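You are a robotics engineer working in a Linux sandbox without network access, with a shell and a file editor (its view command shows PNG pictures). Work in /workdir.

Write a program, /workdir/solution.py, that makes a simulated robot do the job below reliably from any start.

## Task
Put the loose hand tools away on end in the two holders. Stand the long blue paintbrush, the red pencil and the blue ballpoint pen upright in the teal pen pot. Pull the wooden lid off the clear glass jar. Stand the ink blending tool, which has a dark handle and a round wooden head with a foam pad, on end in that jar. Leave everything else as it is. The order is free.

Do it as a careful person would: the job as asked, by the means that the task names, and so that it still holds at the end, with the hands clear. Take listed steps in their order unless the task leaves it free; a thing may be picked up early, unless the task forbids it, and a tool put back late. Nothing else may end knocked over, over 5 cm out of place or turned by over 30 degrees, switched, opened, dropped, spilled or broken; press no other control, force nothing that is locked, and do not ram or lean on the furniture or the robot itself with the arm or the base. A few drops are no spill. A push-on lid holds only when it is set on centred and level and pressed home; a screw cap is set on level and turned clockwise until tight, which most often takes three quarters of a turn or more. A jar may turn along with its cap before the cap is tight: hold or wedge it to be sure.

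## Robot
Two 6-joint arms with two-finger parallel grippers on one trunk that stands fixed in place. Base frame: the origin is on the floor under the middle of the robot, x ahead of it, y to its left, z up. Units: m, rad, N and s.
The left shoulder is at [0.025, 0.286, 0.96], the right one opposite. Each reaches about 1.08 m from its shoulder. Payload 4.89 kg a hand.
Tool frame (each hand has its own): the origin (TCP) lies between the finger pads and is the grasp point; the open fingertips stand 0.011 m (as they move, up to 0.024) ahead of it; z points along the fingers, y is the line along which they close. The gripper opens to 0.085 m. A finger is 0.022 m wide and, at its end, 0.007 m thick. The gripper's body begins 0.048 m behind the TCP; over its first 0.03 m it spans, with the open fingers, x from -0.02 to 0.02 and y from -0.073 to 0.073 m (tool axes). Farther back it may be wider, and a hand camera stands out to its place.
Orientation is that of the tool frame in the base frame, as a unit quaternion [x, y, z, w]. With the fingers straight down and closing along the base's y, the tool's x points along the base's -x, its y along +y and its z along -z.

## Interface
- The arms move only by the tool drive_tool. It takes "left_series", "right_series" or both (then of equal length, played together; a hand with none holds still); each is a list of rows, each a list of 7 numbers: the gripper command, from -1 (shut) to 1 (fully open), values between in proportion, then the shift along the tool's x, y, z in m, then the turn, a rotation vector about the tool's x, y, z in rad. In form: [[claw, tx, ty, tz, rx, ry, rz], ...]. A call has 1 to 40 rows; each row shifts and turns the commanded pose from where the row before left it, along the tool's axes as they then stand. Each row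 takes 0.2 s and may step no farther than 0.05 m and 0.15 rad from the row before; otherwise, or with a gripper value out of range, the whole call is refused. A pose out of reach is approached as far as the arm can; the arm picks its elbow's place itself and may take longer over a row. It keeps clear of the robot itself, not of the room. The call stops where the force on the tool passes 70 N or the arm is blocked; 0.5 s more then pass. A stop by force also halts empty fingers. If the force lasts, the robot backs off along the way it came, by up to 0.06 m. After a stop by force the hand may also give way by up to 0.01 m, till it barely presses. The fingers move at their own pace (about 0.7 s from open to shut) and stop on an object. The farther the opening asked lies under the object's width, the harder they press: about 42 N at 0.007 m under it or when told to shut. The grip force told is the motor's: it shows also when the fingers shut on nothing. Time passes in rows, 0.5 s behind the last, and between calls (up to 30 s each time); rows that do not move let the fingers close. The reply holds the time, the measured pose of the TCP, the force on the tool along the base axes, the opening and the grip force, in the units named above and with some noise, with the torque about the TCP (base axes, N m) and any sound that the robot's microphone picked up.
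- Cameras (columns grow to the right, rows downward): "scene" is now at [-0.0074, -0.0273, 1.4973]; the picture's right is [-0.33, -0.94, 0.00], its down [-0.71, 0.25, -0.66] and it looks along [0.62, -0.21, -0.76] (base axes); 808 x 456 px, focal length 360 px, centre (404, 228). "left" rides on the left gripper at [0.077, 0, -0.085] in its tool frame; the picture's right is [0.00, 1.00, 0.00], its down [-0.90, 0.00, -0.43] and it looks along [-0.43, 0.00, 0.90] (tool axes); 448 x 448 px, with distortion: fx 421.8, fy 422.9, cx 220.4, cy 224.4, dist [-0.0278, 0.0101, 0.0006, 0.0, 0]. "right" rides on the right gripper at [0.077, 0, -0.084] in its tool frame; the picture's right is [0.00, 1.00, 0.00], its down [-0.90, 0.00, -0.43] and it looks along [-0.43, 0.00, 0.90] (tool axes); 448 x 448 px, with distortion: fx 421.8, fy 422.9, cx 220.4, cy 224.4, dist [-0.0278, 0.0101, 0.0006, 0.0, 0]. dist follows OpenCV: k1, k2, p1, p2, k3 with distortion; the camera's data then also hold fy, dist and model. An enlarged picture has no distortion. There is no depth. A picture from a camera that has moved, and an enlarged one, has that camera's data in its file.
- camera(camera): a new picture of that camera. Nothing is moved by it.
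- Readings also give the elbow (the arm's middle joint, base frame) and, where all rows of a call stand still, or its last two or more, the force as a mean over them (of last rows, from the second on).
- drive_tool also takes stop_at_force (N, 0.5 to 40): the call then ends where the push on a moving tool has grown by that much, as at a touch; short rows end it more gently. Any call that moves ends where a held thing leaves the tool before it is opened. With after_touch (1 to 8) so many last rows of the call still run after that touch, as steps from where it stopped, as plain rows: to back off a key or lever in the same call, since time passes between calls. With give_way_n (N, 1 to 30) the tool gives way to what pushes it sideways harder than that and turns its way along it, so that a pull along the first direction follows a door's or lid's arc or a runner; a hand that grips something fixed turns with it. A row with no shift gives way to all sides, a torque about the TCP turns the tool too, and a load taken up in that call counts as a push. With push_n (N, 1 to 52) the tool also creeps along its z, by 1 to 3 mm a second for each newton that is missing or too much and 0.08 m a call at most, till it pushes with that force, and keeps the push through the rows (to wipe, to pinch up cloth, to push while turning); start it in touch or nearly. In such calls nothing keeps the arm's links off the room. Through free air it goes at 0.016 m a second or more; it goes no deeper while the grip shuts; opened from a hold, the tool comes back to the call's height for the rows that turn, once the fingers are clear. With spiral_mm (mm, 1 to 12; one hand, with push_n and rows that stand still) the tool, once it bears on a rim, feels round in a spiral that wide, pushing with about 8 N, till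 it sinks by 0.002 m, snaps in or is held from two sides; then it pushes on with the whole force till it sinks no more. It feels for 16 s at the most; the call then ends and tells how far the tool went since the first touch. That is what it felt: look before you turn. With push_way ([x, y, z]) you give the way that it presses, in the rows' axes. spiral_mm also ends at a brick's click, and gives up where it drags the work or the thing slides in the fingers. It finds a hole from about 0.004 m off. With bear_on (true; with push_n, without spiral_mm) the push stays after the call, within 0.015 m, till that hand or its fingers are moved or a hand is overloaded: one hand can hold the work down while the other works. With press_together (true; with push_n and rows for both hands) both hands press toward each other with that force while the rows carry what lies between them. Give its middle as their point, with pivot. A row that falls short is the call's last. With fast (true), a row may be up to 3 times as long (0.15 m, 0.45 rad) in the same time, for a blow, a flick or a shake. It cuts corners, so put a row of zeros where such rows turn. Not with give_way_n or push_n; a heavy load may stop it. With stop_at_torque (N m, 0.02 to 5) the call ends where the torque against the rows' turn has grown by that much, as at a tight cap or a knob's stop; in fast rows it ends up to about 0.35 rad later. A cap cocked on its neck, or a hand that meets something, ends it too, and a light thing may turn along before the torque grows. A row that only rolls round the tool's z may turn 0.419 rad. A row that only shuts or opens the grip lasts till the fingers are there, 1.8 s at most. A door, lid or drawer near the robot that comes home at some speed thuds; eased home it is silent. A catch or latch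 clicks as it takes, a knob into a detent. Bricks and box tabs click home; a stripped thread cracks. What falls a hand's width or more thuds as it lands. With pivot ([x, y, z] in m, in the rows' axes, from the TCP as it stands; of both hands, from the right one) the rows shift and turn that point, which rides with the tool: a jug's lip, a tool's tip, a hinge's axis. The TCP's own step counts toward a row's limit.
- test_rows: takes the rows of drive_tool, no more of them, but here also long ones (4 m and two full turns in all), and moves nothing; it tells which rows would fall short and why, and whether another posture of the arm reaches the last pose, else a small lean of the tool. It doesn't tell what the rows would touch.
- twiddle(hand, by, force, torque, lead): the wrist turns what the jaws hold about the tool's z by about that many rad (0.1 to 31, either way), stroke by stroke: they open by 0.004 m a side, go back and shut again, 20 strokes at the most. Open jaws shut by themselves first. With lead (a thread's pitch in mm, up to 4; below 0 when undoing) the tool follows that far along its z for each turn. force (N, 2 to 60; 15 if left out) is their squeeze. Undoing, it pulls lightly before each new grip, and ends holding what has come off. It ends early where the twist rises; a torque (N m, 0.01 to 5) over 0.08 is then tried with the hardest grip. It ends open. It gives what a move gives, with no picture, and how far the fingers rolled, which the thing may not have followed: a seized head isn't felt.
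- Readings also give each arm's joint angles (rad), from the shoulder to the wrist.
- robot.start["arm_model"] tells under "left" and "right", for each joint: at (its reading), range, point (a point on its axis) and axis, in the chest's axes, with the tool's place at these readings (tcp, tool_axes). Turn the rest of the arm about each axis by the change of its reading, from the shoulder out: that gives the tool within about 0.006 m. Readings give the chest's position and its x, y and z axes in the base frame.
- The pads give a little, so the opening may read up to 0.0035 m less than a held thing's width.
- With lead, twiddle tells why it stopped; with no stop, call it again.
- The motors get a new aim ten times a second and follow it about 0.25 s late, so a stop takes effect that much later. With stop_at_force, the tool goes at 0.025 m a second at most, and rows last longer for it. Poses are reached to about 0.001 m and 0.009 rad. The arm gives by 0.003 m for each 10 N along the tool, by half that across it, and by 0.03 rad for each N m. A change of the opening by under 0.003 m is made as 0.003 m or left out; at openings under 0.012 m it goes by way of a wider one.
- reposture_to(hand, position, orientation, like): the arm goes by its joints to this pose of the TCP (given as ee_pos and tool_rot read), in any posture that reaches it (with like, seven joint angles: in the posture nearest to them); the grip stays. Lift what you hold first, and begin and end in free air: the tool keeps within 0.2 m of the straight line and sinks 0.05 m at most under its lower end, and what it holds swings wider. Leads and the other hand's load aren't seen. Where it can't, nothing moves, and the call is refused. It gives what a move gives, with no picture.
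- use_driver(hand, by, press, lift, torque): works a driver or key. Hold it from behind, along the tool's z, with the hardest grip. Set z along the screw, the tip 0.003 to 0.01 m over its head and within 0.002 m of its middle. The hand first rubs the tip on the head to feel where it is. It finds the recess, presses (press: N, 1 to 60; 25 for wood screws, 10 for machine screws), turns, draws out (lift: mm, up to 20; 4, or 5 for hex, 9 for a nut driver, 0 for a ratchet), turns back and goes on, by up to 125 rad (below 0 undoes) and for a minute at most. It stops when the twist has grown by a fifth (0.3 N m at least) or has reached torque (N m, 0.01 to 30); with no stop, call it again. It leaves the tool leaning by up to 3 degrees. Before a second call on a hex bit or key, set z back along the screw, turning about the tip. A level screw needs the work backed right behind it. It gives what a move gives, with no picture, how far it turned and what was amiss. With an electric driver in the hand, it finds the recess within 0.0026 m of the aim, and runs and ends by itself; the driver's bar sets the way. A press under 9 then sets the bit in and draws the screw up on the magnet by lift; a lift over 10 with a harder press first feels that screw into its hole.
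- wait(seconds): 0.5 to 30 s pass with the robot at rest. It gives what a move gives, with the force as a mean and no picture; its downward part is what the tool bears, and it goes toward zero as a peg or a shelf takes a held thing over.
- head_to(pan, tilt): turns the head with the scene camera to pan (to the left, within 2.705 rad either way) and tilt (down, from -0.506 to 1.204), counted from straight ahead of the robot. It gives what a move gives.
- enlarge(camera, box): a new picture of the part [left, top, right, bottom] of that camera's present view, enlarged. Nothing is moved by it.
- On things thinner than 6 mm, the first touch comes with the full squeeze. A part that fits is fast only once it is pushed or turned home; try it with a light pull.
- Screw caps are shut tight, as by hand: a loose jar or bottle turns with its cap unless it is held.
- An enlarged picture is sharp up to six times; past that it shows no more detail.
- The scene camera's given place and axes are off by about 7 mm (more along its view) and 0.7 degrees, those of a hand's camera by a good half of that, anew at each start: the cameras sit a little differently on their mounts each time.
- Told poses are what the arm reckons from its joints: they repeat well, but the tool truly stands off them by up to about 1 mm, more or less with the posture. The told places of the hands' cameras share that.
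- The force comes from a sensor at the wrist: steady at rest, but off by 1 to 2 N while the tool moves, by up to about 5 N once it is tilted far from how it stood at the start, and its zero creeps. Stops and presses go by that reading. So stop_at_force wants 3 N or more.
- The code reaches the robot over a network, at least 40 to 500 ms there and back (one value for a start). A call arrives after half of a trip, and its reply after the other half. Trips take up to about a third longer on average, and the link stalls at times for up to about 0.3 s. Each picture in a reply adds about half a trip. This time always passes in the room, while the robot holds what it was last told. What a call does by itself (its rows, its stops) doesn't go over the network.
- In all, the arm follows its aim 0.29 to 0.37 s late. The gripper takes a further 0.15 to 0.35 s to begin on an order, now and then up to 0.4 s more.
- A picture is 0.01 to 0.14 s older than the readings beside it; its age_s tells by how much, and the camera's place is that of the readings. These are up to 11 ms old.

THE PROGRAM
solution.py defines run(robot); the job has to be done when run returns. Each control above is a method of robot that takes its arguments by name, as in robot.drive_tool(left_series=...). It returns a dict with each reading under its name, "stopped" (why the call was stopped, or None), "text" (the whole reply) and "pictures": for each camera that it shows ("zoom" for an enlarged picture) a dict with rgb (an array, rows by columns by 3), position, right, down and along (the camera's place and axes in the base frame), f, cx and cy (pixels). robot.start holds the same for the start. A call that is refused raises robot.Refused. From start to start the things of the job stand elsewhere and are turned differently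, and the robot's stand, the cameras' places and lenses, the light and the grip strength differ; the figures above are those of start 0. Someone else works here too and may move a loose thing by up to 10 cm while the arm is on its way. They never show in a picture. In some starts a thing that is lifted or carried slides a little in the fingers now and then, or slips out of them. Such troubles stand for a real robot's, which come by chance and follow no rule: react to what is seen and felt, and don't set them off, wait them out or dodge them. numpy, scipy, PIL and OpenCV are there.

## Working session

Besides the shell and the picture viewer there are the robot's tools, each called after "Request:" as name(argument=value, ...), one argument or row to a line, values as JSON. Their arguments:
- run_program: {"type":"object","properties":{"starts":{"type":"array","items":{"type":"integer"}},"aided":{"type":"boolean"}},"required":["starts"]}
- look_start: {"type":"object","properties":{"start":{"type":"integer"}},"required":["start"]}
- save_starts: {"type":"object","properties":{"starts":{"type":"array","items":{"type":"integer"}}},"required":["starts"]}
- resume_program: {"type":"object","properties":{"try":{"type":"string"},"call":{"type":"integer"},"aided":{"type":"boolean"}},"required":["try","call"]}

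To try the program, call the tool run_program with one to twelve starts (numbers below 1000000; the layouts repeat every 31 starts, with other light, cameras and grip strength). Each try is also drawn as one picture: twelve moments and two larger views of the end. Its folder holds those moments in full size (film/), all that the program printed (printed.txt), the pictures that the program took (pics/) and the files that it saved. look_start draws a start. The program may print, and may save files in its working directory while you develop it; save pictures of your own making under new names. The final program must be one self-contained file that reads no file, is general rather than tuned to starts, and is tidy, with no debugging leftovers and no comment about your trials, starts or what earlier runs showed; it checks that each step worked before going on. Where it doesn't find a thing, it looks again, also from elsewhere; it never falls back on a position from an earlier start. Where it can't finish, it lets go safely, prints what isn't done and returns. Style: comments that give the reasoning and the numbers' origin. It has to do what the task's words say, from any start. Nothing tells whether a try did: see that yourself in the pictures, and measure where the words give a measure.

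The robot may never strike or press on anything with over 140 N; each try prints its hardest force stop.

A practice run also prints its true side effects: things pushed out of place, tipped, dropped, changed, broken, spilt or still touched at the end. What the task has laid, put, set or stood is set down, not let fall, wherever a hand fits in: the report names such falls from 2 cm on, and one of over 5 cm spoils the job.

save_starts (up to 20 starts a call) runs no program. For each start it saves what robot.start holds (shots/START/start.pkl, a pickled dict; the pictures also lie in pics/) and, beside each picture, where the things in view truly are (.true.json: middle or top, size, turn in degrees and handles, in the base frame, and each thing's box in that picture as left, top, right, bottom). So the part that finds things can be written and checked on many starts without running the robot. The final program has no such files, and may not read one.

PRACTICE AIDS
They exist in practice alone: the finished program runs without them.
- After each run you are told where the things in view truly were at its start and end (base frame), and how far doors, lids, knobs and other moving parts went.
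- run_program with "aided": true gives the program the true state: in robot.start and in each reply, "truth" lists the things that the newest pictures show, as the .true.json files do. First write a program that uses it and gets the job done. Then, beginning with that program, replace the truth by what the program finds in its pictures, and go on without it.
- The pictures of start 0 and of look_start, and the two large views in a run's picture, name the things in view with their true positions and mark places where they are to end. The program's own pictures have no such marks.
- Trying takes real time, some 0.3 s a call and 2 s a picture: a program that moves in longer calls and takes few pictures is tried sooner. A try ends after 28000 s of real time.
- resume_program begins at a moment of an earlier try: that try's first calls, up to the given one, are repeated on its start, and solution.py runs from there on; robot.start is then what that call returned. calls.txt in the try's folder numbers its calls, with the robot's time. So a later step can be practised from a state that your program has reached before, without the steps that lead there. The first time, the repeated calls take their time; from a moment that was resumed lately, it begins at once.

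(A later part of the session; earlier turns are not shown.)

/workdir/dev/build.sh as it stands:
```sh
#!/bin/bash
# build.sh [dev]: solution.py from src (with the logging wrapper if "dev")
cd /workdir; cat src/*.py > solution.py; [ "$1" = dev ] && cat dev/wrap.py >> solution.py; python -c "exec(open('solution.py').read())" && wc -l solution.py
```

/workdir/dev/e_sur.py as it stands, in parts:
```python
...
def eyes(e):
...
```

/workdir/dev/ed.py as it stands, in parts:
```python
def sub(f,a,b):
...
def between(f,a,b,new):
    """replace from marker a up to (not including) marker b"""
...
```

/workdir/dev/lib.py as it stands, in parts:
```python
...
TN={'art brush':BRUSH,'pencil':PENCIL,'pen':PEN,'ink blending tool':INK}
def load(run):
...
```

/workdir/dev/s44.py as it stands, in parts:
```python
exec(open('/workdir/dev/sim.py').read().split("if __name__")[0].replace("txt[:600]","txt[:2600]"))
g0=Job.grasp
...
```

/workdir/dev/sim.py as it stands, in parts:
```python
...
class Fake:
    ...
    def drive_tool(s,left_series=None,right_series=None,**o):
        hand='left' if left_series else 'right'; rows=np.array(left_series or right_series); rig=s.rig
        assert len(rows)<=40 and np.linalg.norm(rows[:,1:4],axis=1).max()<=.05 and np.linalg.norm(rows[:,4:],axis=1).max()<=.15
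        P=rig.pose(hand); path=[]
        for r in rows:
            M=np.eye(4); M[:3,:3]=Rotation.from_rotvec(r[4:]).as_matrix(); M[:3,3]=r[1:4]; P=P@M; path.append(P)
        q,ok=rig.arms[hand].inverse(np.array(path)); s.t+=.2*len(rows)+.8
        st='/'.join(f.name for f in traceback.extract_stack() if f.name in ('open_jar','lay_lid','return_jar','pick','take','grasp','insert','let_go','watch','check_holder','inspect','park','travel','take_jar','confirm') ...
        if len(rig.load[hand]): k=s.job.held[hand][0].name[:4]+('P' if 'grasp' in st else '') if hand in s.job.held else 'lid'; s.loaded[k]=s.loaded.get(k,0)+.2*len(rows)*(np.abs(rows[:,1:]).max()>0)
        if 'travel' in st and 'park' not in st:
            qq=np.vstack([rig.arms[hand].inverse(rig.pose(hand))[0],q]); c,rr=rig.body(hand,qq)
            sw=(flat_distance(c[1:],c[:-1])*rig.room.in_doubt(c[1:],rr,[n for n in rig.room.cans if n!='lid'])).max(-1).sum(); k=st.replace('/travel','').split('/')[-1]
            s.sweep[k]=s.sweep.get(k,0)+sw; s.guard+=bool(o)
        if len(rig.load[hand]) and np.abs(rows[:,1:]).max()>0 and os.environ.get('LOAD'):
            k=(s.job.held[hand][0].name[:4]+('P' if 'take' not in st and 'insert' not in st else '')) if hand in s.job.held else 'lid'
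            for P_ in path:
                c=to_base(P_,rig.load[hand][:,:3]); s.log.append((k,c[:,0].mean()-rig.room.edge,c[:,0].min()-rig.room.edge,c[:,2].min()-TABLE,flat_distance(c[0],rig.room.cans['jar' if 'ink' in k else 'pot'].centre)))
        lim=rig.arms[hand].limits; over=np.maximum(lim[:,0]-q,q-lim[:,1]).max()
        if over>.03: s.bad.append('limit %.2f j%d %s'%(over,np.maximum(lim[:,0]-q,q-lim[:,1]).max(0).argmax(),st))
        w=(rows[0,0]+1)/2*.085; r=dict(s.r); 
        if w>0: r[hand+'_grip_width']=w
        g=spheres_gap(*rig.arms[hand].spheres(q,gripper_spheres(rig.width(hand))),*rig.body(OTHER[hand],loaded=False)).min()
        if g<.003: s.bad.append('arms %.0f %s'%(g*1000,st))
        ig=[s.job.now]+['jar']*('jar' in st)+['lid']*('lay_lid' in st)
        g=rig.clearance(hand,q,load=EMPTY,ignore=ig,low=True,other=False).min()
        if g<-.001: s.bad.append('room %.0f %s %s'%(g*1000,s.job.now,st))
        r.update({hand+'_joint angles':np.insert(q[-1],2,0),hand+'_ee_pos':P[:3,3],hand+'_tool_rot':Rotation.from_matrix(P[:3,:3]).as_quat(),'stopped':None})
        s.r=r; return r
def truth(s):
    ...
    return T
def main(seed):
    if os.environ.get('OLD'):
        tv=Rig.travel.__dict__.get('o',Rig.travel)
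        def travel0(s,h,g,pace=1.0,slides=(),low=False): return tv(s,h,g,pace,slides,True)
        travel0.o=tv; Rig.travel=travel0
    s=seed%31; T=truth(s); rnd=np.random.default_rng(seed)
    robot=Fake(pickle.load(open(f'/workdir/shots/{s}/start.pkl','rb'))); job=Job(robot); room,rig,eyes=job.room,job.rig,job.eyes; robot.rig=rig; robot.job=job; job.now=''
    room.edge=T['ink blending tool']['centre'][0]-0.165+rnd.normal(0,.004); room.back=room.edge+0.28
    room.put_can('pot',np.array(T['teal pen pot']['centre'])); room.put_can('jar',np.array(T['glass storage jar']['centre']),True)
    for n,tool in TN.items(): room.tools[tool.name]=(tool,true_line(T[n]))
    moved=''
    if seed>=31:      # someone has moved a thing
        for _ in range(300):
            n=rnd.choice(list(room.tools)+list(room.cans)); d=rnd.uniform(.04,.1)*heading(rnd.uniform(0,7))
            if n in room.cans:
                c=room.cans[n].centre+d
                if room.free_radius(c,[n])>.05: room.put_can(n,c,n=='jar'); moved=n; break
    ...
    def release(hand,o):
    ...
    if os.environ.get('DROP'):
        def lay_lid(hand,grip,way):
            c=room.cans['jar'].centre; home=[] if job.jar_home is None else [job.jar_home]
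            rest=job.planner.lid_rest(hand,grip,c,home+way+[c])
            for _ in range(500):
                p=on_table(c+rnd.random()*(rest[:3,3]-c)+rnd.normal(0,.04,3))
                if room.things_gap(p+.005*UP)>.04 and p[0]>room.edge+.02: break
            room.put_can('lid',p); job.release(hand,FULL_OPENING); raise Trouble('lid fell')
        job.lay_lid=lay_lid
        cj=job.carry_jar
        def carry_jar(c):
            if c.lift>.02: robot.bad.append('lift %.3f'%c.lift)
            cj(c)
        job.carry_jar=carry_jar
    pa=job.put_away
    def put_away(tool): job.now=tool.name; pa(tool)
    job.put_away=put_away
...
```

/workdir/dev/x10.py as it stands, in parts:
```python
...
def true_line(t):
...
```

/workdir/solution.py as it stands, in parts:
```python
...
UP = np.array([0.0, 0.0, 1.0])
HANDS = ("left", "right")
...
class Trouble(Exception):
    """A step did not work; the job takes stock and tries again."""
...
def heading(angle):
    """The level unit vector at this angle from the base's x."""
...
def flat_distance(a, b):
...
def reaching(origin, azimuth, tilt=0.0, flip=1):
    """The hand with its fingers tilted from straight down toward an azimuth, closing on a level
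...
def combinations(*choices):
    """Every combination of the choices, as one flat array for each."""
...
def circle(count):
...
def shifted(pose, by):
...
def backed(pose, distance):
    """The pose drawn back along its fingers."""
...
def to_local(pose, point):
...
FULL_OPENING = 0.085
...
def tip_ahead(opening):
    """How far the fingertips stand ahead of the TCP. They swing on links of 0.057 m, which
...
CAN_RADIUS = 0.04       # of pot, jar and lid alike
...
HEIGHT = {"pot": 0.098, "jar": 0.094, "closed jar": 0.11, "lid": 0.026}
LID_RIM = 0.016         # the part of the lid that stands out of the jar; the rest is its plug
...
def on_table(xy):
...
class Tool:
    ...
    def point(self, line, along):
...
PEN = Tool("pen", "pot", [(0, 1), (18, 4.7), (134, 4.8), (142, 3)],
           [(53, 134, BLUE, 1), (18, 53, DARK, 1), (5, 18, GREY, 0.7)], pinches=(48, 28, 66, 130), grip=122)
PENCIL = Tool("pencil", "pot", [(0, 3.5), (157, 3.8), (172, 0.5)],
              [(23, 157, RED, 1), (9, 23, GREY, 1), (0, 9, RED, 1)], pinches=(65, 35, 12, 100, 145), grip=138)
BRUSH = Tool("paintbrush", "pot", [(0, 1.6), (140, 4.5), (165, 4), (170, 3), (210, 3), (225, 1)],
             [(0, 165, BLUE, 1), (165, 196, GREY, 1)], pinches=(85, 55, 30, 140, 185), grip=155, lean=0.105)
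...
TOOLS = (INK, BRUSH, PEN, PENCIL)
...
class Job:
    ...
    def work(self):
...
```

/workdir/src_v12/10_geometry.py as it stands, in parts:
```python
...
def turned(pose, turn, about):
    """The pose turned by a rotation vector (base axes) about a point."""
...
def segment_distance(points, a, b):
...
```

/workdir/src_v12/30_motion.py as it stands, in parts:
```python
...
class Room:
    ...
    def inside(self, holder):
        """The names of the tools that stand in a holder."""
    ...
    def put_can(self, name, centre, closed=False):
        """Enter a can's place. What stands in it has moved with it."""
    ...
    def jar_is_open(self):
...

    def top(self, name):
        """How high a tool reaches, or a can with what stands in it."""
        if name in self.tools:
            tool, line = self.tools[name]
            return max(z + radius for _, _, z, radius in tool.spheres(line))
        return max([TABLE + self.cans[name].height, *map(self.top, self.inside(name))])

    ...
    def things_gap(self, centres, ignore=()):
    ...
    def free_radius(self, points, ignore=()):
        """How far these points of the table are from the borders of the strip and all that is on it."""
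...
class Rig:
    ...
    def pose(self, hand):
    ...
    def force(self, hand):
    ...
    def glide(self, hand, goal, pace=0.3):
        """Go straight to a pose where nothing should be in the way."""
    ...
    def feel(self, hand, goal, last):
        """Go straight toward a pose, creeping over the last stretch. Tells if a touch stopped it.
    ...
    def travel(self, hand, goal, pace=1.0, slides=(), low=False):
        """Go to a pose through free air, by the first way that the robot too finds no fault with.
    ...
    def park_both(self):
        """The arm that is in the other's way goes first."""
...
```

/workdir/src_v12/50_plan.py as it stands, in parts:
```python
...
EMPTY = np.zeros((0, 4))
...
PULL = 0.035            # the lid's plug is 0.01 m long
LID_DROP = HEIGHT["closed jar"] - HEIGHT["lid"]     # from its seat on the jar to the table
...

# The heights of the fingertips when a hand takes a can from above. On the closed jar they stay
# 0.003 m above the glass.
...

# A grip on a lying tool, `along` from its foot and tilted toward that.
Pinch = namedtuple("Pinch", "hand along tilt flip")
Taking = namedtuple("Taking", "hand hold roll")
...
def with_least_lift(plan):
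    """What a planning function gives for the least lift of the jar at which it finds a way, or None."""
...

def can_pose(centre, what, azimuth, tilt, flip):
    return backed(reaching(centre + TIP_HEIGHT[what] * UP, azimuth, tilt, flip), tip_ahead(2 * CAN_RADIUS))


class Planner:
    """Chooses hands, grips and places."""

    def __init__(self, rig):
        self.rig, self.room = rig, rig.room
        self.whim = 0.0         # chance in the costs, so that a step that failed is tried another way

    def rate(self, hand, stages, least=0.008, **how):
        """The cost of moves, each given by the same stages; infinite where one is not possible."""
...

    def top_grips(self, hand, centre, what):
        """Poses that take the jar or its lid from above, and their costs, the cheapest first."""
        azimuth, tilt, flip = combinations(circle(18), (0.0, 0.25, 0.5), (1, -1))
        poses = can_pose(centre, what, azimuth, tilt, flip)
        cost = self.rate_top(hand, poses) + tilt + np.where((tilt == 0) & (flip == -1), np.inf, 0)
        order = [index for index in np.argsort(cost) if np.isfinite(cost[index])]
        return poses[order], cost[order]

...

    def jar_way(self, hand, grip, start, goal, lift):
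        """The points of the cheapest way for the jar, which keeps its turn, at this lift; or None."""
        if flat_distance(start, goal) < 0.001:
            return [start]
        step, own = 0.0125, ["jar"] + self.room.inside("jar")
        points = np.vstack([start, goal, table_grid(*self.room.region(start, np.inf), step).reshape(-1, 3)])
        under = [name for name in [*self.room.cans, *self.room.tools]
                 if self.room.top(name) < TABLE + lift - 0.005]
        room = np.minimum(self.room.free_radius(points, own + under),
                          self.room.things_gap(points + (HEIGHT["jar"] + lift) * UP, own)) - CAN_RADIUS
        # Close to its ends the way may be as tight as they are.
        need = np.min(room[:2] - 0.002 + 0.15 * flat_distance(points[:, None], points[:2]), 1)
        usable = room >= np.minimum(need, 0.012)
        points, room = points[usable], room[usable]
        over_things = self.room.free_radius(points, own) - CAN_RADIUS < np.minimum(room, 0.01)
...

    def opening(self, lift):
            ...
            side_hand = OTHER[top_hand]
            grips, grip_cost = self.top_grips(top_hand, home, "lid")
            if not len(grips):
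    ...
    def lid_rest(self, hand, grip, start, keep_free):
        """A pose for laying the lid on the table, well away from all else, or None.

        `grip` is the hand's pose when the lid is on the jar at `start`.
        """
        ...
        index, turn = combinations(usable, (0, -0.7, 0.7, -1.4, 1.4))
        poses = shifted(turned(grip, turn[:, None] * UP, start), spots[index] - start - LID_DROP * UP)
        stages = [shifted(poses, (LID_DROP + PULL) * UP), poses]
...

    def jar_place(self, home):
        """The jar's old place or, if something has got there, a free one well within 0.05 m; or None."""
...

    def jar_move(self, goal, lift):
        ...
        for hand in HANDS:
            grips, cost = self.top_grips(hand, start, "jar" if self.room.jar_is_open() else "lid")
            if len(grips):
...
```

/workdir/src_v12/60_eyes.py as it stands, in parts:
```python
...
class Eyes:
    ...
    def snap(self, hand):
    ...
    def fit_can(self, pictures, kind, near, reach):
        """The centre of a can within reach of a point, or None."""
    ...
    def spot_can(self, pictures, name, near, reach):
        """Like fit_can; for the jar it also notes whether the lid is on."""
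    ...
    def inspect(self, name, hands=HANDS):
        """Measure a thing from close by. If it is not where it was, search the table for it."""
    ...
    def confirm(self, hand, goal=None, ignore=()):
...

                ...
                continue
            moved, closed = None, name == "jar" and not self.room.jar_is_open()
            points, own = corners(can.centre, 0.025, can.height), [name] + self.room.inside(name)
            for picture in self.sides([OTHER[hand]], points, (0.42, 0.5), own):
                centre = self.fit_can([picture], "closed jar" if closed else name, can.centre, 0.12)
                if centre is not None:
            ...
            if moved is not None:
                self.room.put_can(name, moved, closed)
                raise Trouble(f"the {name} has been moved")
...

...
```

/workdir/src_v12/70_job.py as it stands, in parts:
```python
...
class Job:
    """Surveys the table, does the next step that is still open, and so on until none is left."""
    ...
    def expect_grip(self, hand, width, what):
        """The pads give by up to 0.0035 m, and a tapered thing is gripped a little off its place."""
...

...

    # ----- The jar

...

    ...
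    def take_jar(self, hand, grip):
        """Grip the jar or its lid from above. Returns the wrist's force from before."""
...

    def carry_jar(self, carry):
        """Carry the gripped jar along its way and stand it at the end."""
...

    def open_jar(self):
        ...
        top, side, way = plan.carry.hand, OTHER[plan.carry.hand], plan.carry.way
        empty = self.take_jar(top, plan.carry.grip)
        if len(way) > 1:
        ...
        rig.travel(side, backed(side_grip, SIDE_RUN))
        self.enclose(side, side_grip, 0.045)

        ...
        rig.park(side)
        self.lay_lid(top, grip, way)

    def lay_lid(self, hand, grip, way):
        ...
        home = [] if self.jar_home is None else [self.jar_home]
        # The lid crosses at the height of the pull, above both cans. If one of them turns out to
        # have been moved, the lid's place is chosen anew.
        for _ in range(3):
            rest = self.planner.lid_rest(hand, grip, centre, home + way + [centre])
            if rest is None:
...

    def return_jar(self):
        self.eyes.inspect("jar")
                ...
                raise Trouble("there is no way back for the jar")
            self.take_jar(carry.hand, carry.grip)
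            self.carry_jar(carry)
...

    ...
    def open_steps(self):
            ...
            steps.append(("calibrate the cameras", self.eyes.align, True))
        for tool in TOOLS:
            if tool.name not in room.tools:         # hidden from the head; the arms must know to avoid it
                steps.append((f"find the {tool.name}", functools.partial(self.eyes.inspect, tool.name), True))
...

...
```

View /workdir/runs/046_start521/film.png

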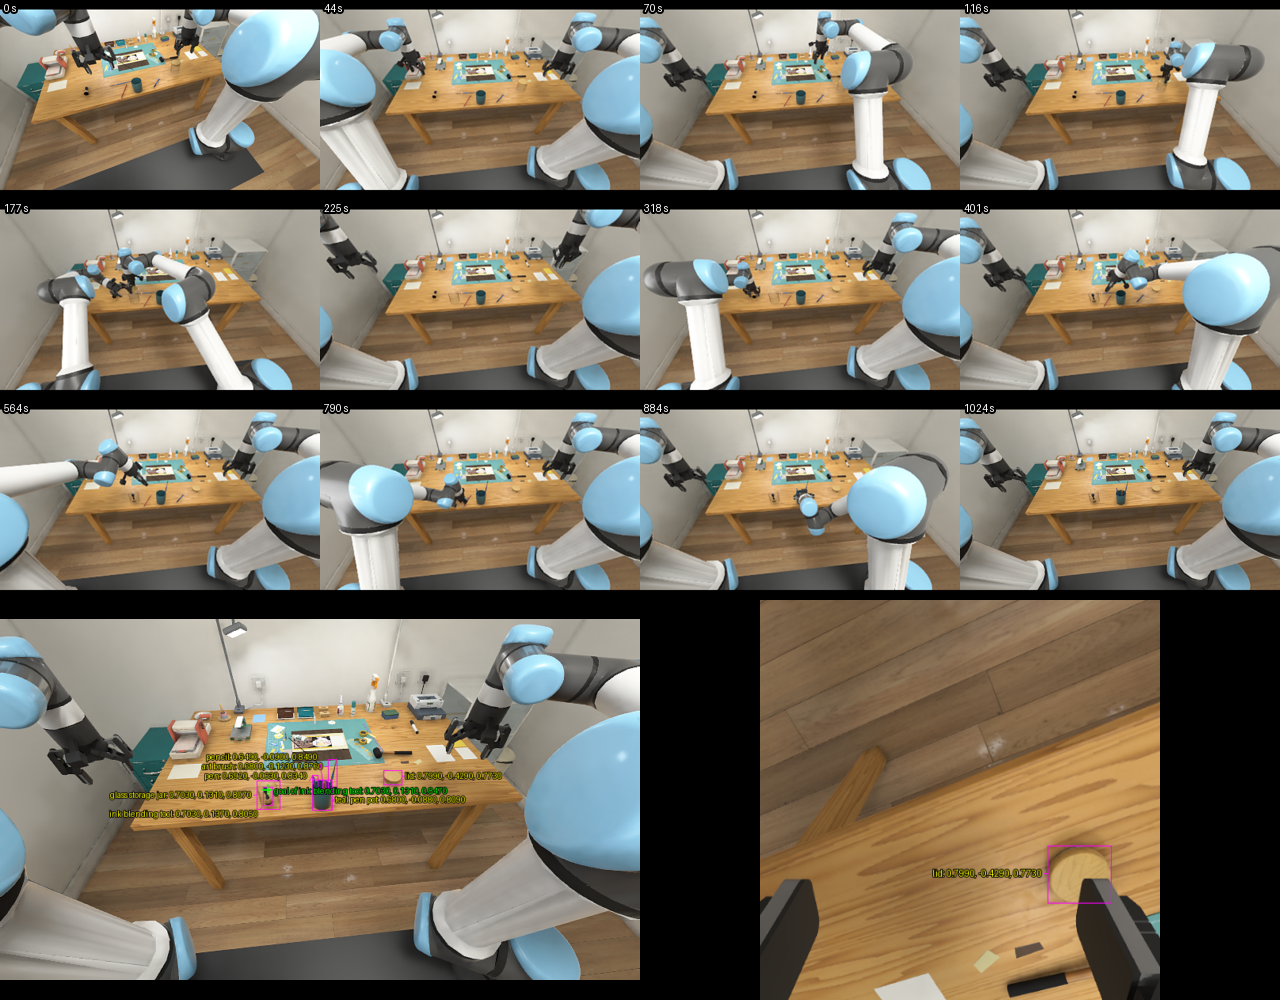

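```bash
cd /workdir && grep -n "TIP_HEIGHT\|can_pose\|top_grips\|rate_top\|take_jar\|LID_DROP\|closed jar\|enclose" src/*.py && cat > /tmp/e2.py <<'E'
exec(open('dev/ed.py').read())
sub('30_motion.py','''    def top(self, name):''','''    def kind(self, name):
        """The name under which a can's height and looks are listed."""
        return "closed jar" if name == "jar" and not self.jar_is_open() else name

    def top(self, name):''')
between('50_plan.py','''# The heights of the fingertips when a hand''','''
# A grip on a lying tool''','''# How far the fingertips reach down a can that is taken from above. On the closed jar they stay
# 0.003 m above the glass, and on the lying lid 0.007 m above the table, which lets them tilt.
GRIP_DEPTH = {"closed jar": LID_RIM - 0.003, "jar": 0.022, "lid": HEIGHT["lid"] - 0.007}
''')
between('50_plan.py','''def can_pose(''','''class Planner:''','')
between('50_plan.py','''    def top_grips(self''','''    def jar_way(self''','''    def top_grips(self, hand, name):
        """Poses that take the jar or the lid from above, and their costs, the cheapest first."""
        can = self.room.cans[name]
        azimuth, tilt, flip = combinations(circle(18), (0.0, 0.25, 0.5), (1, -1))
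        tips = can.centre + (can.height - GRIP_DEPTH[self.room.kind(name)]) * UP
        poses = backed(reaching(tips, azimuth, tilt, flip), tip_ahead(2 * CAN_RADIUS))
        cost = self.rate_top(hand, poses, name) + tilt + np.where((tilt == 0) & (flip == -1), np.inf, 0)
        order = [index for index in np.argsort(cost) if np.isfinite(cost[index])]
        return poses[order], cost[order]

    def rate_top(self, hand, poses, name="jar"):
        return self.rate(hand, [backed(poses, 0.085), shifted(poses, PULL * UP), poses],
                         opening=FULL_OPENING, load=EMPTY, ignore=[name], low=name == "lid", other=False)

''')
sub('50_plan.py','self.top_grips(top_hand, home, "lid")','self.top_grips(top_hand, "jar")')
sub('50_plan.py','self.top_grips(hand, start, "jar" if self.room.jar_is_open() else "lid")','self.top_grips(hand, "jar")')
sub('50_plan.py','''`grip` is the hand's pose when the lid is on the jar at `start`.''','''`grip` is the pose that the hand would have if the lid lay on the table at `start`.''')
sub('50_plan.py','spots[index] - start - LID_DROP * UP)','spots[index] - start)')
sub('50_plan.py','''    def jar_place(self, home):''','''    def lid_grip(self):
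        """The hand and the pose that take the lid off the table, or None."""
        options = [(cost, hand, grip) for hand in HANDS for grip, cost in zip(*self.top_grips(hand, "lid"))]
        return min(options, key=lambda option: option[0])[1:] if options else None

    def jar_place(self, home):''')
sub('60_eyes.py','''            moved, closed = None, name == "jar" and not self.room.jar_is_open()
''','''            moved, kind = None, self.room.kind(name)
''')
sub('60_eyes.py','''self.fit_can([picture], "closed jar" if closed else name, can.centre, 0.12)''','''self.fit_can([picture], kind, can.centre, 0.12)''')
sub('60_eyes.py','''self.room.put_can(name, moved, closed)''','''self.room.put_can(name, moved, kind == "closed jar")''')
between('70_job.py','''    # ----- The jar''','''    def carry_jar(self''','''    # ----- The jar and its lid

    def enclose(self, hand, pose, run, name):
        """Slide the open fingers over a can along their length, and grip.

        They clear it by only 0.0025 m a side. If one touches, the hand tries a little to the side.
        """
        for aside in (0, 0.002, -0.002, 0.004, -0.004):
            goal = shifted(pose, aside * pose[:3, 1])
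            self.rig.glide(hand, backed(goal, run))
            if not self.rig.feel(hand, goal, run):
                self.rig.grip(hand, 0)
                self.expect_grip(hand, 2 * CAN_RADIUS, name)
                return
            self.rig.glide(hand, backed(goal, run))
        raise Trouble(f"the {hand} hand did not get round the {name}")

    def take_can(self, hand, grip, name):
        """Grip the jar or the lid from above. Returns the wrist's force from before."""
        planned = self.room.cans[name].centre
        self.rig.asked[hand] = FULL_OPENING
        self.rig.travel(hand, backed(grip, 0.085))
        seen = self.eyes.spot_can([self.eyes.snap(hand)], name, planned, 0.03)
        if seen is None or flat_distance(seen, planned) > 0.015:
            raise Trouble(f"the {name} is not where it was")
        empty = self.rig.force(hand)
        self.enclose(hand, shifted(grip, seen - planned), GRIP_DEPTH[self.room.kind(name)] + 0.01, name)
        return empty

''')
sub('70_job.py','self.take_jar(top, plan.carry.grip)','self.take_can(top, plan.carry.grip, "jar")')
sub('70_job.py','self.take_jar(carry.hand, carry.grip)','self.take_can(carry.hand, carry.grip, "jar")')
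sub('70_job.py','self.enclose(side, side_grip, 0.045)','self.enclose(side, side_grip, 0.045, "jar")')
between('70_job.py','''        self.lay_lid(top, grip, way)''','''        # The lid crosses at the height''','''        self.lay_lid(top, shifted(grip, -LID_DROP * UP), centre, way)

    def lay_lid(self, hand, grip, centre, way):
        """Lay the held lid down clear of the jar, of its old place and of the way between them.

        `grip` is the pose that the hand would have if the lid lay on the table at `centre`.
        """
        rig, half = self.rig, HEIGHT["lid"] / 2
        ring = to_local(grip, centre + half * UP + (CAN_RADIUS - half) * heading(circle(8)))
        rig.load[hand] = np.column_stack([ring, np.full(len(ring), half)])
        home = [] if self.jar_home is None else [self.jar_home]
''')
sub('70_job.py','home + way + [centre])','home + way + [self.room.cans["jar"].centre])')
sub('70_job.py','''    def return_jar(self):''','''    def lid_in_the_way(self):
        """Whether the lid has fallen or been moved against a loose tool, or into the jar's place."""
        room = self.room
        if "lid" not in room.cans:
            return False
        centre, settled = room.cans["lid"].centre, [*room.cans, *room.inside("pot"), *room.inside("jar")]
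        at_home = self.jar_home is not None and flat_distance(centre, self.jar_home) < 2 * CAN_RADIUS
        return at_home or room.things_gap(centre + 0.005 * UP, settled) < CAN_RADIUS + 0.005

    def move_lid(self):
        self.eyes.inspect("lid")
        self.rig.park_both()
        plan = self.planner.lid_grip()
        if plan is None:
            raise Trouble("no hand can take the lid")
        hand = plan[0]
        self.take_can(*plan, "lid")
        grip, centre = self.rig.pose(hand), self.room.cans.pop("lid").centre
        self.rig.glide(hand, shifted(grip, PULL * UP), 0.2)
        self.expect_grip(hand, 2 * CAN_RADIUS, "lid")
        self.lay_lid(hand, grip, centre, [self.room.cans["jar"].centre])

    def return_jar(self):''')
sub('70_job.py','''        for tool in TOOLS:
            if tool.name not in room.tools: ''','''        if self.lid_in_the_way():
            steps.append(("lay the lid aside", self.move_lid, True))
        for tool in TOOLS:
            if tool.name not in room.tools: ''')
E
python /tmp/e2.py && dev/build.sh && awk 'length>110{print FILENAME": "FNR}' solution.py; sed -n '/def lid_rest/,/def jar_place/p' src/50_plan.py
```

```text
src/25_things.py:9:HEIGHT = {"pot": 0.098, "jar": 0.094, "closed jar": 0.11, "lid": 0.026}
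src/30_motion.py:37:        self.cans[name] = Can(on_table(centre), HEIGHT["closed jar" if closed else name], bore)
src/50_plan.py:12:LID_DROP = HEIGHT["closed jar"] - HEIGHT["lid"]     # from its seat on the jar to the table
src/50_plan.py:19:# The heights of the fingertips when a hand takes a can from above. On the closed jar they stay
src/50_plan.py:21:TIP_HEIGHT = {"lid": HEIGHT["closed jar"] - LID_RIM + 0.003, "jar": HEIGHT["jar"] - 0.022}
src/50_plan.py:79:def can_pose(centre, what, azimuth, tilt, flip):
src/50_plan.py:80:    return backed(reaching(centre + TIP_HEIGHT[what] * UP, azimuth, tilt, flip), tip_ahead(2 * CAN_RADIUS))
src/50_plan.py:306:    def top_grips(self, hand, centre, what):
src/50_plan.py:309:        poses = can_pose(centre, what, azimuth, tilt, flip)
src/50_plan.py:310:        cost = self.rate_top(hand, poses) + tilt + np.where((tilt == 0) & (flip == -1), np.inf, 0)
src/50_plan.py:314:    def rate_top(self, hand, poses):
src/50_plan.py:361:            grips, grip_cost = self.top_grips(top_hand, home, "lid")
src/50_plan.py:373:                total = costs[choice] + grip_cost + self.rate_top(top_hand, tops) + tightness(gap)
src/50_plan.py:402:        poses = shifted(turned(grip, turn[:, None] * UP, start), spots[index] - start - LID_DROP * UP)
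src/50_plan.py:403:        stages = [shifted(poses, (LID_DROP + PULL) * UP), poses]
src/50_plan.py:421:            grips, cost = self.top_grips(hand, start, "jar" if self.room.jar_is_open() else "lid")
src/50_plan.py:423:                cost = cost + self.rate_top(hand, shifted(grips, goal - start)) + self.effort(hand, grips)
src/60_eyes.py:10:    "closed jar": (functools.partial(lid_fit, top=HEIGHT["closed jar"]), 0.5),
src/60_eyes.py:74:            lid_on_jar = self.fit_can(pictures, "closed jar", self.room.cans["jar"].centre, 0.015)
src/60_eyes.py:77:        centre = self.fit_can(pictures, "closed jar" if closed else name, near, reach)
src/60_eyes.py:277:                centre = self.fit_can([picture], "closed jar" if closed else name, can.centre, 0.12)
src/70_job.py:46:    def enclose(self, hand, pose, run):
src/70_job.py:61:    def take_jar(self, hand, grip):
src/70_job.py:71:        self.enclose(hand, shifted(grip, shift), 0.032 if self.room.jar_is_open() else 0.023)
src/70_job.py:101:        empty = self.take_jar(top, plan.carry.grip)
src/70_job.py:110:        self.enclose(side, side_grip, 0.045)
src/70_job.py:128:        middle = centre + (HEIGHT["closed jar"] - HEIGHT["lid"] / 2) * UP
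src/70_job.py:138:            rig.travel(hand, shifted(rest, (LID_DROP + PULL) * UP), 0.5, low=True)
src/70_job.py:158:            self.take_jar(carry.hand, carry.grip)
2330 solution.py
    def lid_rest(self, hand, grip, start, keep_free):
        """A pose for laying the lid on the table, well away from all else, or None.

        `grip` is the pose that the hand would have if the lid lay on the table at `start`.
        """
        spots = self.room.spots(0.03)
        room = np.minimum(self.room.free_radius(spots), self.room.things_gap(spots + 0.005 * UP) - 0.01)
        apart = self.room.things_gap(spots + 0.005 * UP)
        for a, b in zip(keep_free, keep_free[1:]):
            lane = segment_distance(spots, a, b) - CAN_RADIUS
            room, apart = np.minimum(room, lane), np.minimum(apart, lane)
        usable = np.flatnonzero(room > CAN_RADIUS + 0.012)
        index, turn = combinations(usable, (0, -0.7, 0.7, -1.4, 1.4))
        poses = shifted(turned(grip, turn[:, None] * UP, start), spots[index] - start)
        stages = [shifted(poses, (LID_DROP + PULL) * UP), poses]
        cost = self.rate(hand, stages, low=True, opening=FULL_OPENING, load=EMPTY)
        cost += 3 * np.clip(1 - apart[index] / 0.14, 0, 1) ** 2
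        cost += 2.5 * flat_distance(spots[index], start) + 0.1 * np.abs(turn)
        return poses[np.argmin(cost)] if np.isfinite(cost).any() else None

    def lid_grip(self):
        """The hand and the pose that take the lid off the table, or None."""
        options = [(cost, hand, grip) for hand in HANDS for grip, cost in zip(*self.top_grips(hand, "lid"))]
        return min(options, key=lambda option: option[0])[1:] if options else None

    def jar_place(self, home):
```

```bash
cd /workdir/dev && export OMP_NUM_THREADS=1 OPENBLAS_NUM_THREADS=1 && cat > lidstat.py <<'E'
exec(open('/workdir/dev/sim.py').read().split("def main")[0])
def rest(self,hand,grip,start,keep_free,wd,mode):
    spots = self.room.spots(0.03 if mode<2 else .015)
    room = np.minimum(self.room.free_radius(spots), self.room.things_gap(spots + 0.005 * UP) - 0.01)
    apart = self.room.things_gap(spots + 0.005 * UP)
    for a, b in zip(keep_free, keep_free[1:]):
        lane = segment_distance(spots, a, b) - CAN_RADIUS
        room = np.minimum(room, lane)
        if mode==0: apart=np.minimum(apart, lane)
    apart=np.minimum(apart,flat_distance(spots,keep_free[0])-CAN_RADIUS)
    usable = np.flatnonzero(room > CAN_RADIUS + 0.012)
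    index, turn = combinations(usable, (0, -0.7, 0.7, -1.4, 1.4))
    poses = shifted(turned(grip, turn[:, None] * UP, start), spots[index] - start)
    stages = [shifted(poses, (LID_DROP + PULL) * UP), poses]
    cost = self.rate(hand, stages, low=True, opening=FULL_OPENING, load=EMPTY)
    cost += 3 * np.clip(1 - apart[index] / 0.14, 0, 1) ** 2
    cost += wd * flat_distance(spots[index], start) + 0.1 * np.abs(turn)
    i=index[np.argmin(cost)]
    return '%2.0f/%2.0f'%(100*flat_distance(spots[i],start),100*(apart[i]-.04))
for s in range(31):
    T=truth(s)
    robot=Fake(pickle.load(open(f'/workdir/shots/{s}/start.pkl','rb'))); job=Job(robot); room,rig,eyes=job.room,job.rig,job.eyes; robot.rig=rig; robot.job=job; job.now=''
    room.edge=T['ink blending tool']['centre'][0]-0.163; room.back=room.edge+0.28
    room.put_can('pot',np.array(T['teal pen pot']['centre'])); room.put_can('jar',np.array(T['glass storage jar']['centre']),True)
    for n,tool in TN.items(): room.tools[tool.name]=(tool,true_line(T[n]))
    rig.park_both(); P=job.planner; plan=with_least_lift(P.opening); h,g,way,lift=plan.carry
    home=room.cans['jar'].centre; c=way[-1]; room.put_can('jar',c); g=shifted(g,c-home-LID_DROP*UP)
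    print(s,h,'jar %2.0f'%(100*flat_distance(c,home)),[rest(P,h,g,c,[home]+way+[c],wd,m) for wd,m in ((2.5,0),(6,0),(2.5,1),(6,1),(6,2))],flush=True)
E
python lidstat.py
```

```text
0 left jar  0 ['45/ 6', '30/ 3', '45/ 6', '30/ 3', '11/ 3']
1 left jar  0 ['71/ 9', '48/ 2', '71/ 9', '48/ 2', '11/ 2']
2 left jar  0 ['35/ 6', '22/ 3', '35/ 6', '22/ 3', '20/ 3']
3 right jar 49 ['21/ 2', '21/ 2', '27/ 9', '27/ 9', '25/ 8']
4 right jar 42 ['47/ 8', '47/ 8', '41/ 8', '41/ 8', '19/ 4']
5 left jar  0 ['20/ 6', '14/ 4', '20/ 6', '14/ 4', '12/ 4']
6 left jar  0 ['15/ 7', '15/ 7', '15/ 7', '15/ 7', '15/ 7']
7 left jar  0 ['37/ 8', '11/ 2', '37/ 8', '11/ 2', '10/ 2']
8 left jar  0 ['13/ 5', '13/ 5', '13/ 5', '13/ 5', '14/ 6']
9 right jar 28 ['29/ 6', '29/ 6', '26/ 6', '26/ 6', '28/ 7']
10 left jar  0 ['12/ 4', '12/ 4', '12/ 4', '12/ 4', '14/ 5']
11 right jar 49 ['65/10', '11/ 2', '65/10', '11/ 2', '12/ 4']
12 left jar  0 ['28/ 5', '13/ 5', '28/ 5', '13/ 5', '14/ 5']
13 left jar  0 ['22/ 8', '22/ 8', '22/ 8', '22/ 8', '19/ 7']
14 left jar  0 ['18/ 8', '14/ 6', '18/ 8', '14/ 6', '16/ 8']
15 right jar 39 ['55/ 9', '21/ 3', '55/ 9', '21/ 3', '21/ 3']
16 right jar 41 ['23/ 4', '13/ 4', '23/ 4', '13/ 4', '13/ 4']
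17 right jar 60 ['70/10', '61/ 5', '55/ 6', '55/ 6', '21/ 3']
18 right jar 40 ['47/ 7', '44/ 6', '35/ 6', '35/ 6', '32/ 9']
19 left jar  0 ['16/ 7', '16/ 7', '16/ 7', '16/ 7', '15/ 7']
20 right jar 56 ['36/ 3', '36/ 3', '39/ 7', '39/ 7', '11/ 3']
21 left jar  0 ['14/ 6', '14/ 6', '14/ 6', '14/ 6', '15/ 7']
22 left jar  0 ['23/ 8', '23/ 8', '23/ 8', '23/ 8', '21/ 7']
23 left jar  0 ['15/ 7', '15/ 7', '15/ 7', '15/ 7', '15/ 7']
24 right jar 56 ['64/ 8', '61/ 6', '52/ 8', '52/ 8', '40/ 8']
25 right jar 58 ['74/10', '47/ 2', '74/10', '47/ 2', '48/ 5']
26 left jar  0 ['15/ 7', '15/ 7', '15/ 7', '15/ 7', '16/ 8']
27 left jar  0 ['32/ 8', '18/ 3', '32/ 8', '18/ 3', '20/ 5']
28 right jar 36 ['20/ 6', '20/ 6', '20/ 6', '20/ 6', '20/ 7']
29 left jar  0 ['17/ 7', '14/ 6', '17/ 7', '14/ 6', '16/ 8']
30 right jar 15 ['26/10', '23/ 7', '26/10', '23/ 8', '23/ 8']
```

```bash
cd /workdir && cat > /tmp/e3.py <<'E'
exec(open('dev/ed.py').read())
between('50_plan.py','''    def lid_rest(self''','''        usable = np.flatnonzero(room > CAN_RADIUS + 0.012)''','''    def lid_rest(self, hand, grip, start, lane):
        """A pose for laying the lid on the table, near by but away from all else, or None.

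        `grip` is the pose that the hand would have if the lid lay on the table at `start`.
        `lane` leads from the jar's own place to where it is now, and stays free.
        """
        spots = self.room.spots(0.015)
        apart = self.room.things_gap(spots + 0.005 * UP)
        room = np.minimum(self.room.free_radius(spots), apart - 0.01)
        for a, b in zip(lane, lane[1:]):
            room = np.minimum(room, segment_distance(spots, a, b) - CAN_RADIUS)
        apart = np.minimum(apart, flat_distance(spots, lane[0]) - CAN_RADIUS)
''')
sub('50_plan.py','cost += 2.5 * flat_distance(spots[index], start) + 0.1','cost += 5 * flat_distance(spots[index], start) + 0.1')
E
python /tmp/e3.py && dev/build.sh && cd dev && python - <<'E'
s=open('sim.py').read()
a=s.index("        def lay_lid(hand,grip,way):"); b=s.index("        job.lay_lid=lay_lid")
s=s[:a]+"""        ll=job.lay_lid; n=[0]
        def lay_lid(hand,grip,c,way):
            n[0]+=1
            if n[0]>1: robot.bad.append('relaid'); return ll(hand,grip,c,way)
            for _ in range(500):
                to=job.jar_home if job.jar_home is not None and rnd.random()<.6 else (lambda t:t[0].point(t[1],rnd.random()*t[0].length))(list(room.tools.values())[rnd.integers(4)])
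                p=on_table(to+rnd.normal(0,.025,3))
                if room.things_gap(p+.005*UP,[BRUSH.name,PEN.name,PENCIL.name])>.04 and p[0]>room.edge+.02: break
            room.put_can('lid',p); job.release(hand,FULL_OPENING); raise Trouble('lid fell')
"""+s[b:]
s=s.replace("'take_jar'","'take_can','move_lid'").replace("['lid']*('lay_lid' in st)","['lid']*('_lid' in st)")
open('sim.py','w').write(s)
E
export OMP_NUM_THREADS=1 OPENBLAS_NUM_THREADS=1; cd /workdir; cat >> solution.py <<'E'


def run(robot):
    job = Job(robot)
    job.eyes.lid_pulled = True
    job.jar_home = on_table([0.783, -0.466])
    sc = job.eyes.spot_can
    def spot_can(pictures, name, near, reach):
        if name == "jar" and "jar" not in job.room.cans:
            job.room.put_can("jar", on_table([0.703, 0.131]))
        c = sc(pictures, name, near, reach)
        if name == "lid": print("lid seen", None if c is None else np.round(c, 4), reach)
        return c
    job.eyes.spot_can = spot_can
    def stop(tool): raise SystemExit
    job.put_away = stop
    try: job.work()
    except SystemExit: print(job.room.cans)
E
```

```text
2331 solution.py
```

Request:
resume_program(
  try="046_start521",
  call=99,
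)

```text
start 521: the program ran to its end; ended at 417 s after 104 calls; force stops 0; side effects: none; picture: runs/047_start521/film.png
truly, at the start (base frame, m): art brush middle [0.793, 0.017, 0.765], turned 91.0 degrees; teal pen pot middle [0.679, -0.086, 0.809], turned 92.0 degrees; pencil middle [0.692, 0.028, 0.764], turned -27.0 degrees; pen middle [0.694, -0.252, 0.765], turned 137.0 degrees; glass storage jar middle [0.783, -0.466, 0.807], turned -34.0 degrees; ink blending tool middle [0.794, 0.31, 0.775], turned -90.0 degrees; lid middle [0.783, -0.466, 0.857], turned -34.0 degrees
truly, at the end (base frame, m): art brush middle [0.793, 0.017, 0.765], turned 91.0 degrees; teal pen pot middle [0.679, -0.086, 0.809], turned 92.0 degrees; pencil middle [0.692, 0.028, 0.764], turned -27.0 degrees; pen middle [0.694, -0.252, 0.765], turned 137.0 degrees; glass storage jar middle [0.783, -0.466, 0.807], turned -34.0 degrees; ink blending tool middle [0.794, 0.31, 0.775], turned -90.0 degrees
truly, parts that move: press crank turns from 0 (shut) to 360 (open) degrees: 0 at the start, 0 to 0 on the way, 0 at the end; embossing folder lid turns from 0 (shut) to 78 (open) degrees: -0 at the start, -0 to -0 on the way, -0 at the end; bottom page margin turns from -150 (shut) to 150 (open) degrees: 0 at the start, 0 to 0 on the way, 0 at the end; lower page margin turns from -150 (shut) to 150 (open) degrees: -0 at the start, -0 to -0 on the way, -0 at the end; press bed slides from 0 (shut) to 165 (open) mm: 0 at the start, 0 to 0 on the way, 0 at the end
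lid seen [ 0.8123 -0.43    0.76  ] 2.0
lid seen [ 0.8006 -0.4309  0.76  ] 2.0
lid seen [ 0.8003 -0.428   0.76  ] 0.2
lid seen [ 0.8016 -0.4277  0.76  ] 0.03
lid seen [ 0.8606 -0.319   0.76  ] 0.03
lid seen [ 0.8606 -0.3194  0.76  ] 0.03
{'pot': Can(centre=array([ 0.67993951, -0.08552984,  0.76      ]), height=0.098, bore=0.0365), 'jar': Can(centre=array([ 0.78371822, -0.46594903,  0.76      ]), height=0.094, bore=0.0365), 'lid': Can(centre=array([ 0.85895315, -0.31531058,  0.76      ]), height=0.026, bore=-1)}
```

View /workdir/runs/047_start521/film.png

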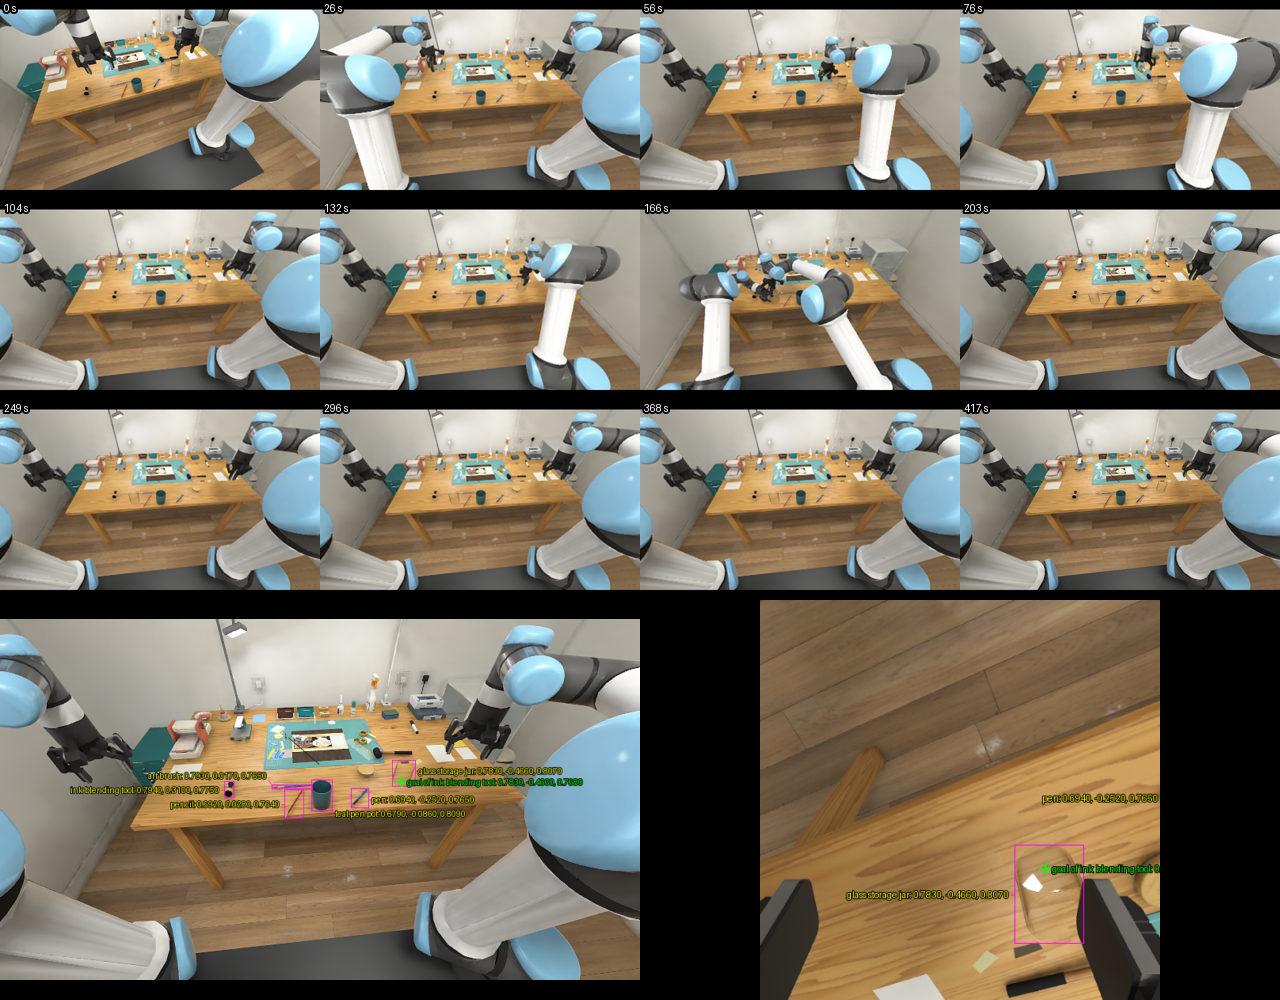

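```bash
cd /workdir && dev/build.sh && cd dev && export OMP_NUM_THREADS=1 OPENBLAS_NUM_THREADS=1 && (python sim.py r 0 31 > /tmp/simA.txt 2>&1; DROP=1 python sim.py 3 4 9 11 15 16 17 18 20 24 25 28 0 1 2 5 > /tmp/simB.txt 2>&1; echo done >> /tmp/simB.txt) ; cut -c1-250 /tmp/simA.txt /tmp/simB.txt
```

```text
2331 solution.py
Still running in the background as job /tmp/bash_jobs.1000/f7a93836e68d (pid 15800).
```

```bash
cut -c1-420 /tmp/simA.txt /tmp/simB.txt
```

```text
  0        t606 cpu57 guard10 pick:2 grasp:21 take:2 insert:2  
  1        t531 cpu43 guard6 grasp:25 insert:15  
  2        t508 cpu44 guard5 grasp:3 insert:2  
  3        t590 cpu53 guard6 open_jar:2 pick:1 grasp:33  
  4        t573 cpu51 guard8 open_jar:2 grasp:28 insert:2  
  5        t616 cpu49 guard8 pick:4 grasp:43 take:3 insert:1  
  6        t618 cpu47 guard10 inspect:2 pick:3 grasp:26 take:2 insert:4  
  7        t526 cpu48 guard7 inspect:1 open_jar:2 pick:3 grasp:20  
  8        t531 cpu51 guard10 inspect:1 pick:2 grasp:33 insert:4  
  9        t659 cpu50 guard8 open_jar:2 grasp:10 take:5 insert:9  
 10        t514 cpu38 guard5 grasp:11  
 11        t609 cpu50 guard8 inspect:1 open_jar:2 pick:2 grasp:38 take:35 insert:9  
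 12        t527 cpu37 guard8 grasp:11 take:1 insert:9  
 13        t529 cpu47 guard8 pick:9 grasp:34 insert:2  
 14        t519 cpu30 guard5 grasp:1 take:4 insert:2  
 15        t596 cpu61 guard8 inspect:1 open_jar:2 pick:2 grasp:20 insert:6  
 16        t679 cpu60 guard10 open_jar:1 pick:3 grasp:26 take:3 insert:3  
 17        t688 cpu53 guard10 inspect:2 confirm:4 open_jar:1 pick:4 grasp:41 take:1 insert:5  
 18        t565 cpu51 guard5 open_jar:1 grasp:21 insert:8 check_holder:1  
 19        t523 cpu39 guard7 grasp:12 insert:4  
 20        t597 cpu50 guard7 open_jar:2 pick:1 grasp:19 take:1 insert:13  
 21        t527 cpu34 guard10 inspect:1 pick:1 grasp:18 take:2 insert:4  
 22        t588 cpu44 guard8 inspect:2 pick:2 grasp:10 take:2 insert:1  
 23        t531 cpu41 guard8 grasp:17 take:2 insert:2  
 24        t593 cpu43 guard10 inspect:1 pick:9 grasp:26 take:1 insert:2  
 25        t663 cpu54 guard11 inspect:1 open_jar:1 pick:4 grasp:29 take:4 insert:14  
 26        t617 cpu43 guard9 grasp:8 take:3 insert:8  
 27        t542 cpu40 guard6 open_jar:2 grasp:17  
 28        t695 cpu38 guard9 inspect:2 open_jar:2 pick:3 grasp:11 take:18 insert:5  
 29        t707 cpu56 guard10 inspect:4 grasp:19 take:6 insert:2  
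 30        t573 cpu40 guard6 grasp:4 take:15 insert:2  
  3        t614 cpu48 guard6 open_jar:2 pick:1 grasp:33 insert:2 ['relaid'] pull the lid off the jar: lid fell
  4        t616 cpu48 guard9 take_can:1 open_jar:2 lay_lid:14 grasp:28 insert:2 ['relaid', 'lift 0.045'] pull the lid off the jar: lid fell
  9        t678 cpu44 guard9 open_jar:2 lay_lid:10 grasp:3 take:3 insert:1 ['relaid'] pull the lid off the jar: lid fell
 11        t610 cpu55 guard8 inspect:1 open_jar:2 pick:2 grasp:38 take:2 insert:18 ['relaid'] pull the lid off the jar: lid fell
 15        t688 cpu71 guard9 inspect:1 open_jar:2 pick:4 grasp:20 take:2 insert:23 ['relaid'] pull the lid off the jar: lid fell
 16        t687 cpu65 guard10 open_jar:1 pick:3 grasp:22 take:3 insert:4 ['relaid'] pull the lid off the jar: lid fell
 17        t794 cpu60 guard10 inspect:5 open_jar:1 pick:4 grasp:45 take:3 insert:7 ['relaid'] pull the lid off the jar: lid fell
 18        t565 cpu56 guard5 open_jar:1 grasp:25 insert:10  pull the lid off the jar: lid fell
 20        t609 cpu54 guard7 open_jar:2 pick:1 grasp:19 take:1 insert:13 ['relaid'] pull the lid off the jar: lid fell
 24        t619 cpu45 guard9 inspect:1 pick:9 grasp:26 take:1 insert:2 ['relaid'] pull the lid off the jar: lid fell
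 25        t608 cpu51 guard10 inspect:1 open_jar:1 pick:4 grasp:29 take:3 insert:8 ['relaid'] pull the lid off the jar: lid fell
 28        t700 cpu35 guard7 inspect:1 confirm:27 open_jar:2 pick:3 grasp:11 take:17 ['relaid'] pull the lid off the jar: lid fell
  0        t641 cpu54 guard8 pick:2 grasp:19 insert:3 ['relaid'] pull the lid off the jar: lid fell
  1        t556 cpu39 guard7 take_can:1 lay_lid:6 grasp:25 insert:16 ['relaid'] pull the lid off the jar: lid fell
  2        t600 cpu44 guard7 grasp:3 insert:2  pull the lid off the jar: lid fell
  5        t661 cpu54 guard9 lay_lid:3 pick:4 grasp:43 take:3 insert:2 ['relaid'] pull the lid off the jar: lid fell
done
```

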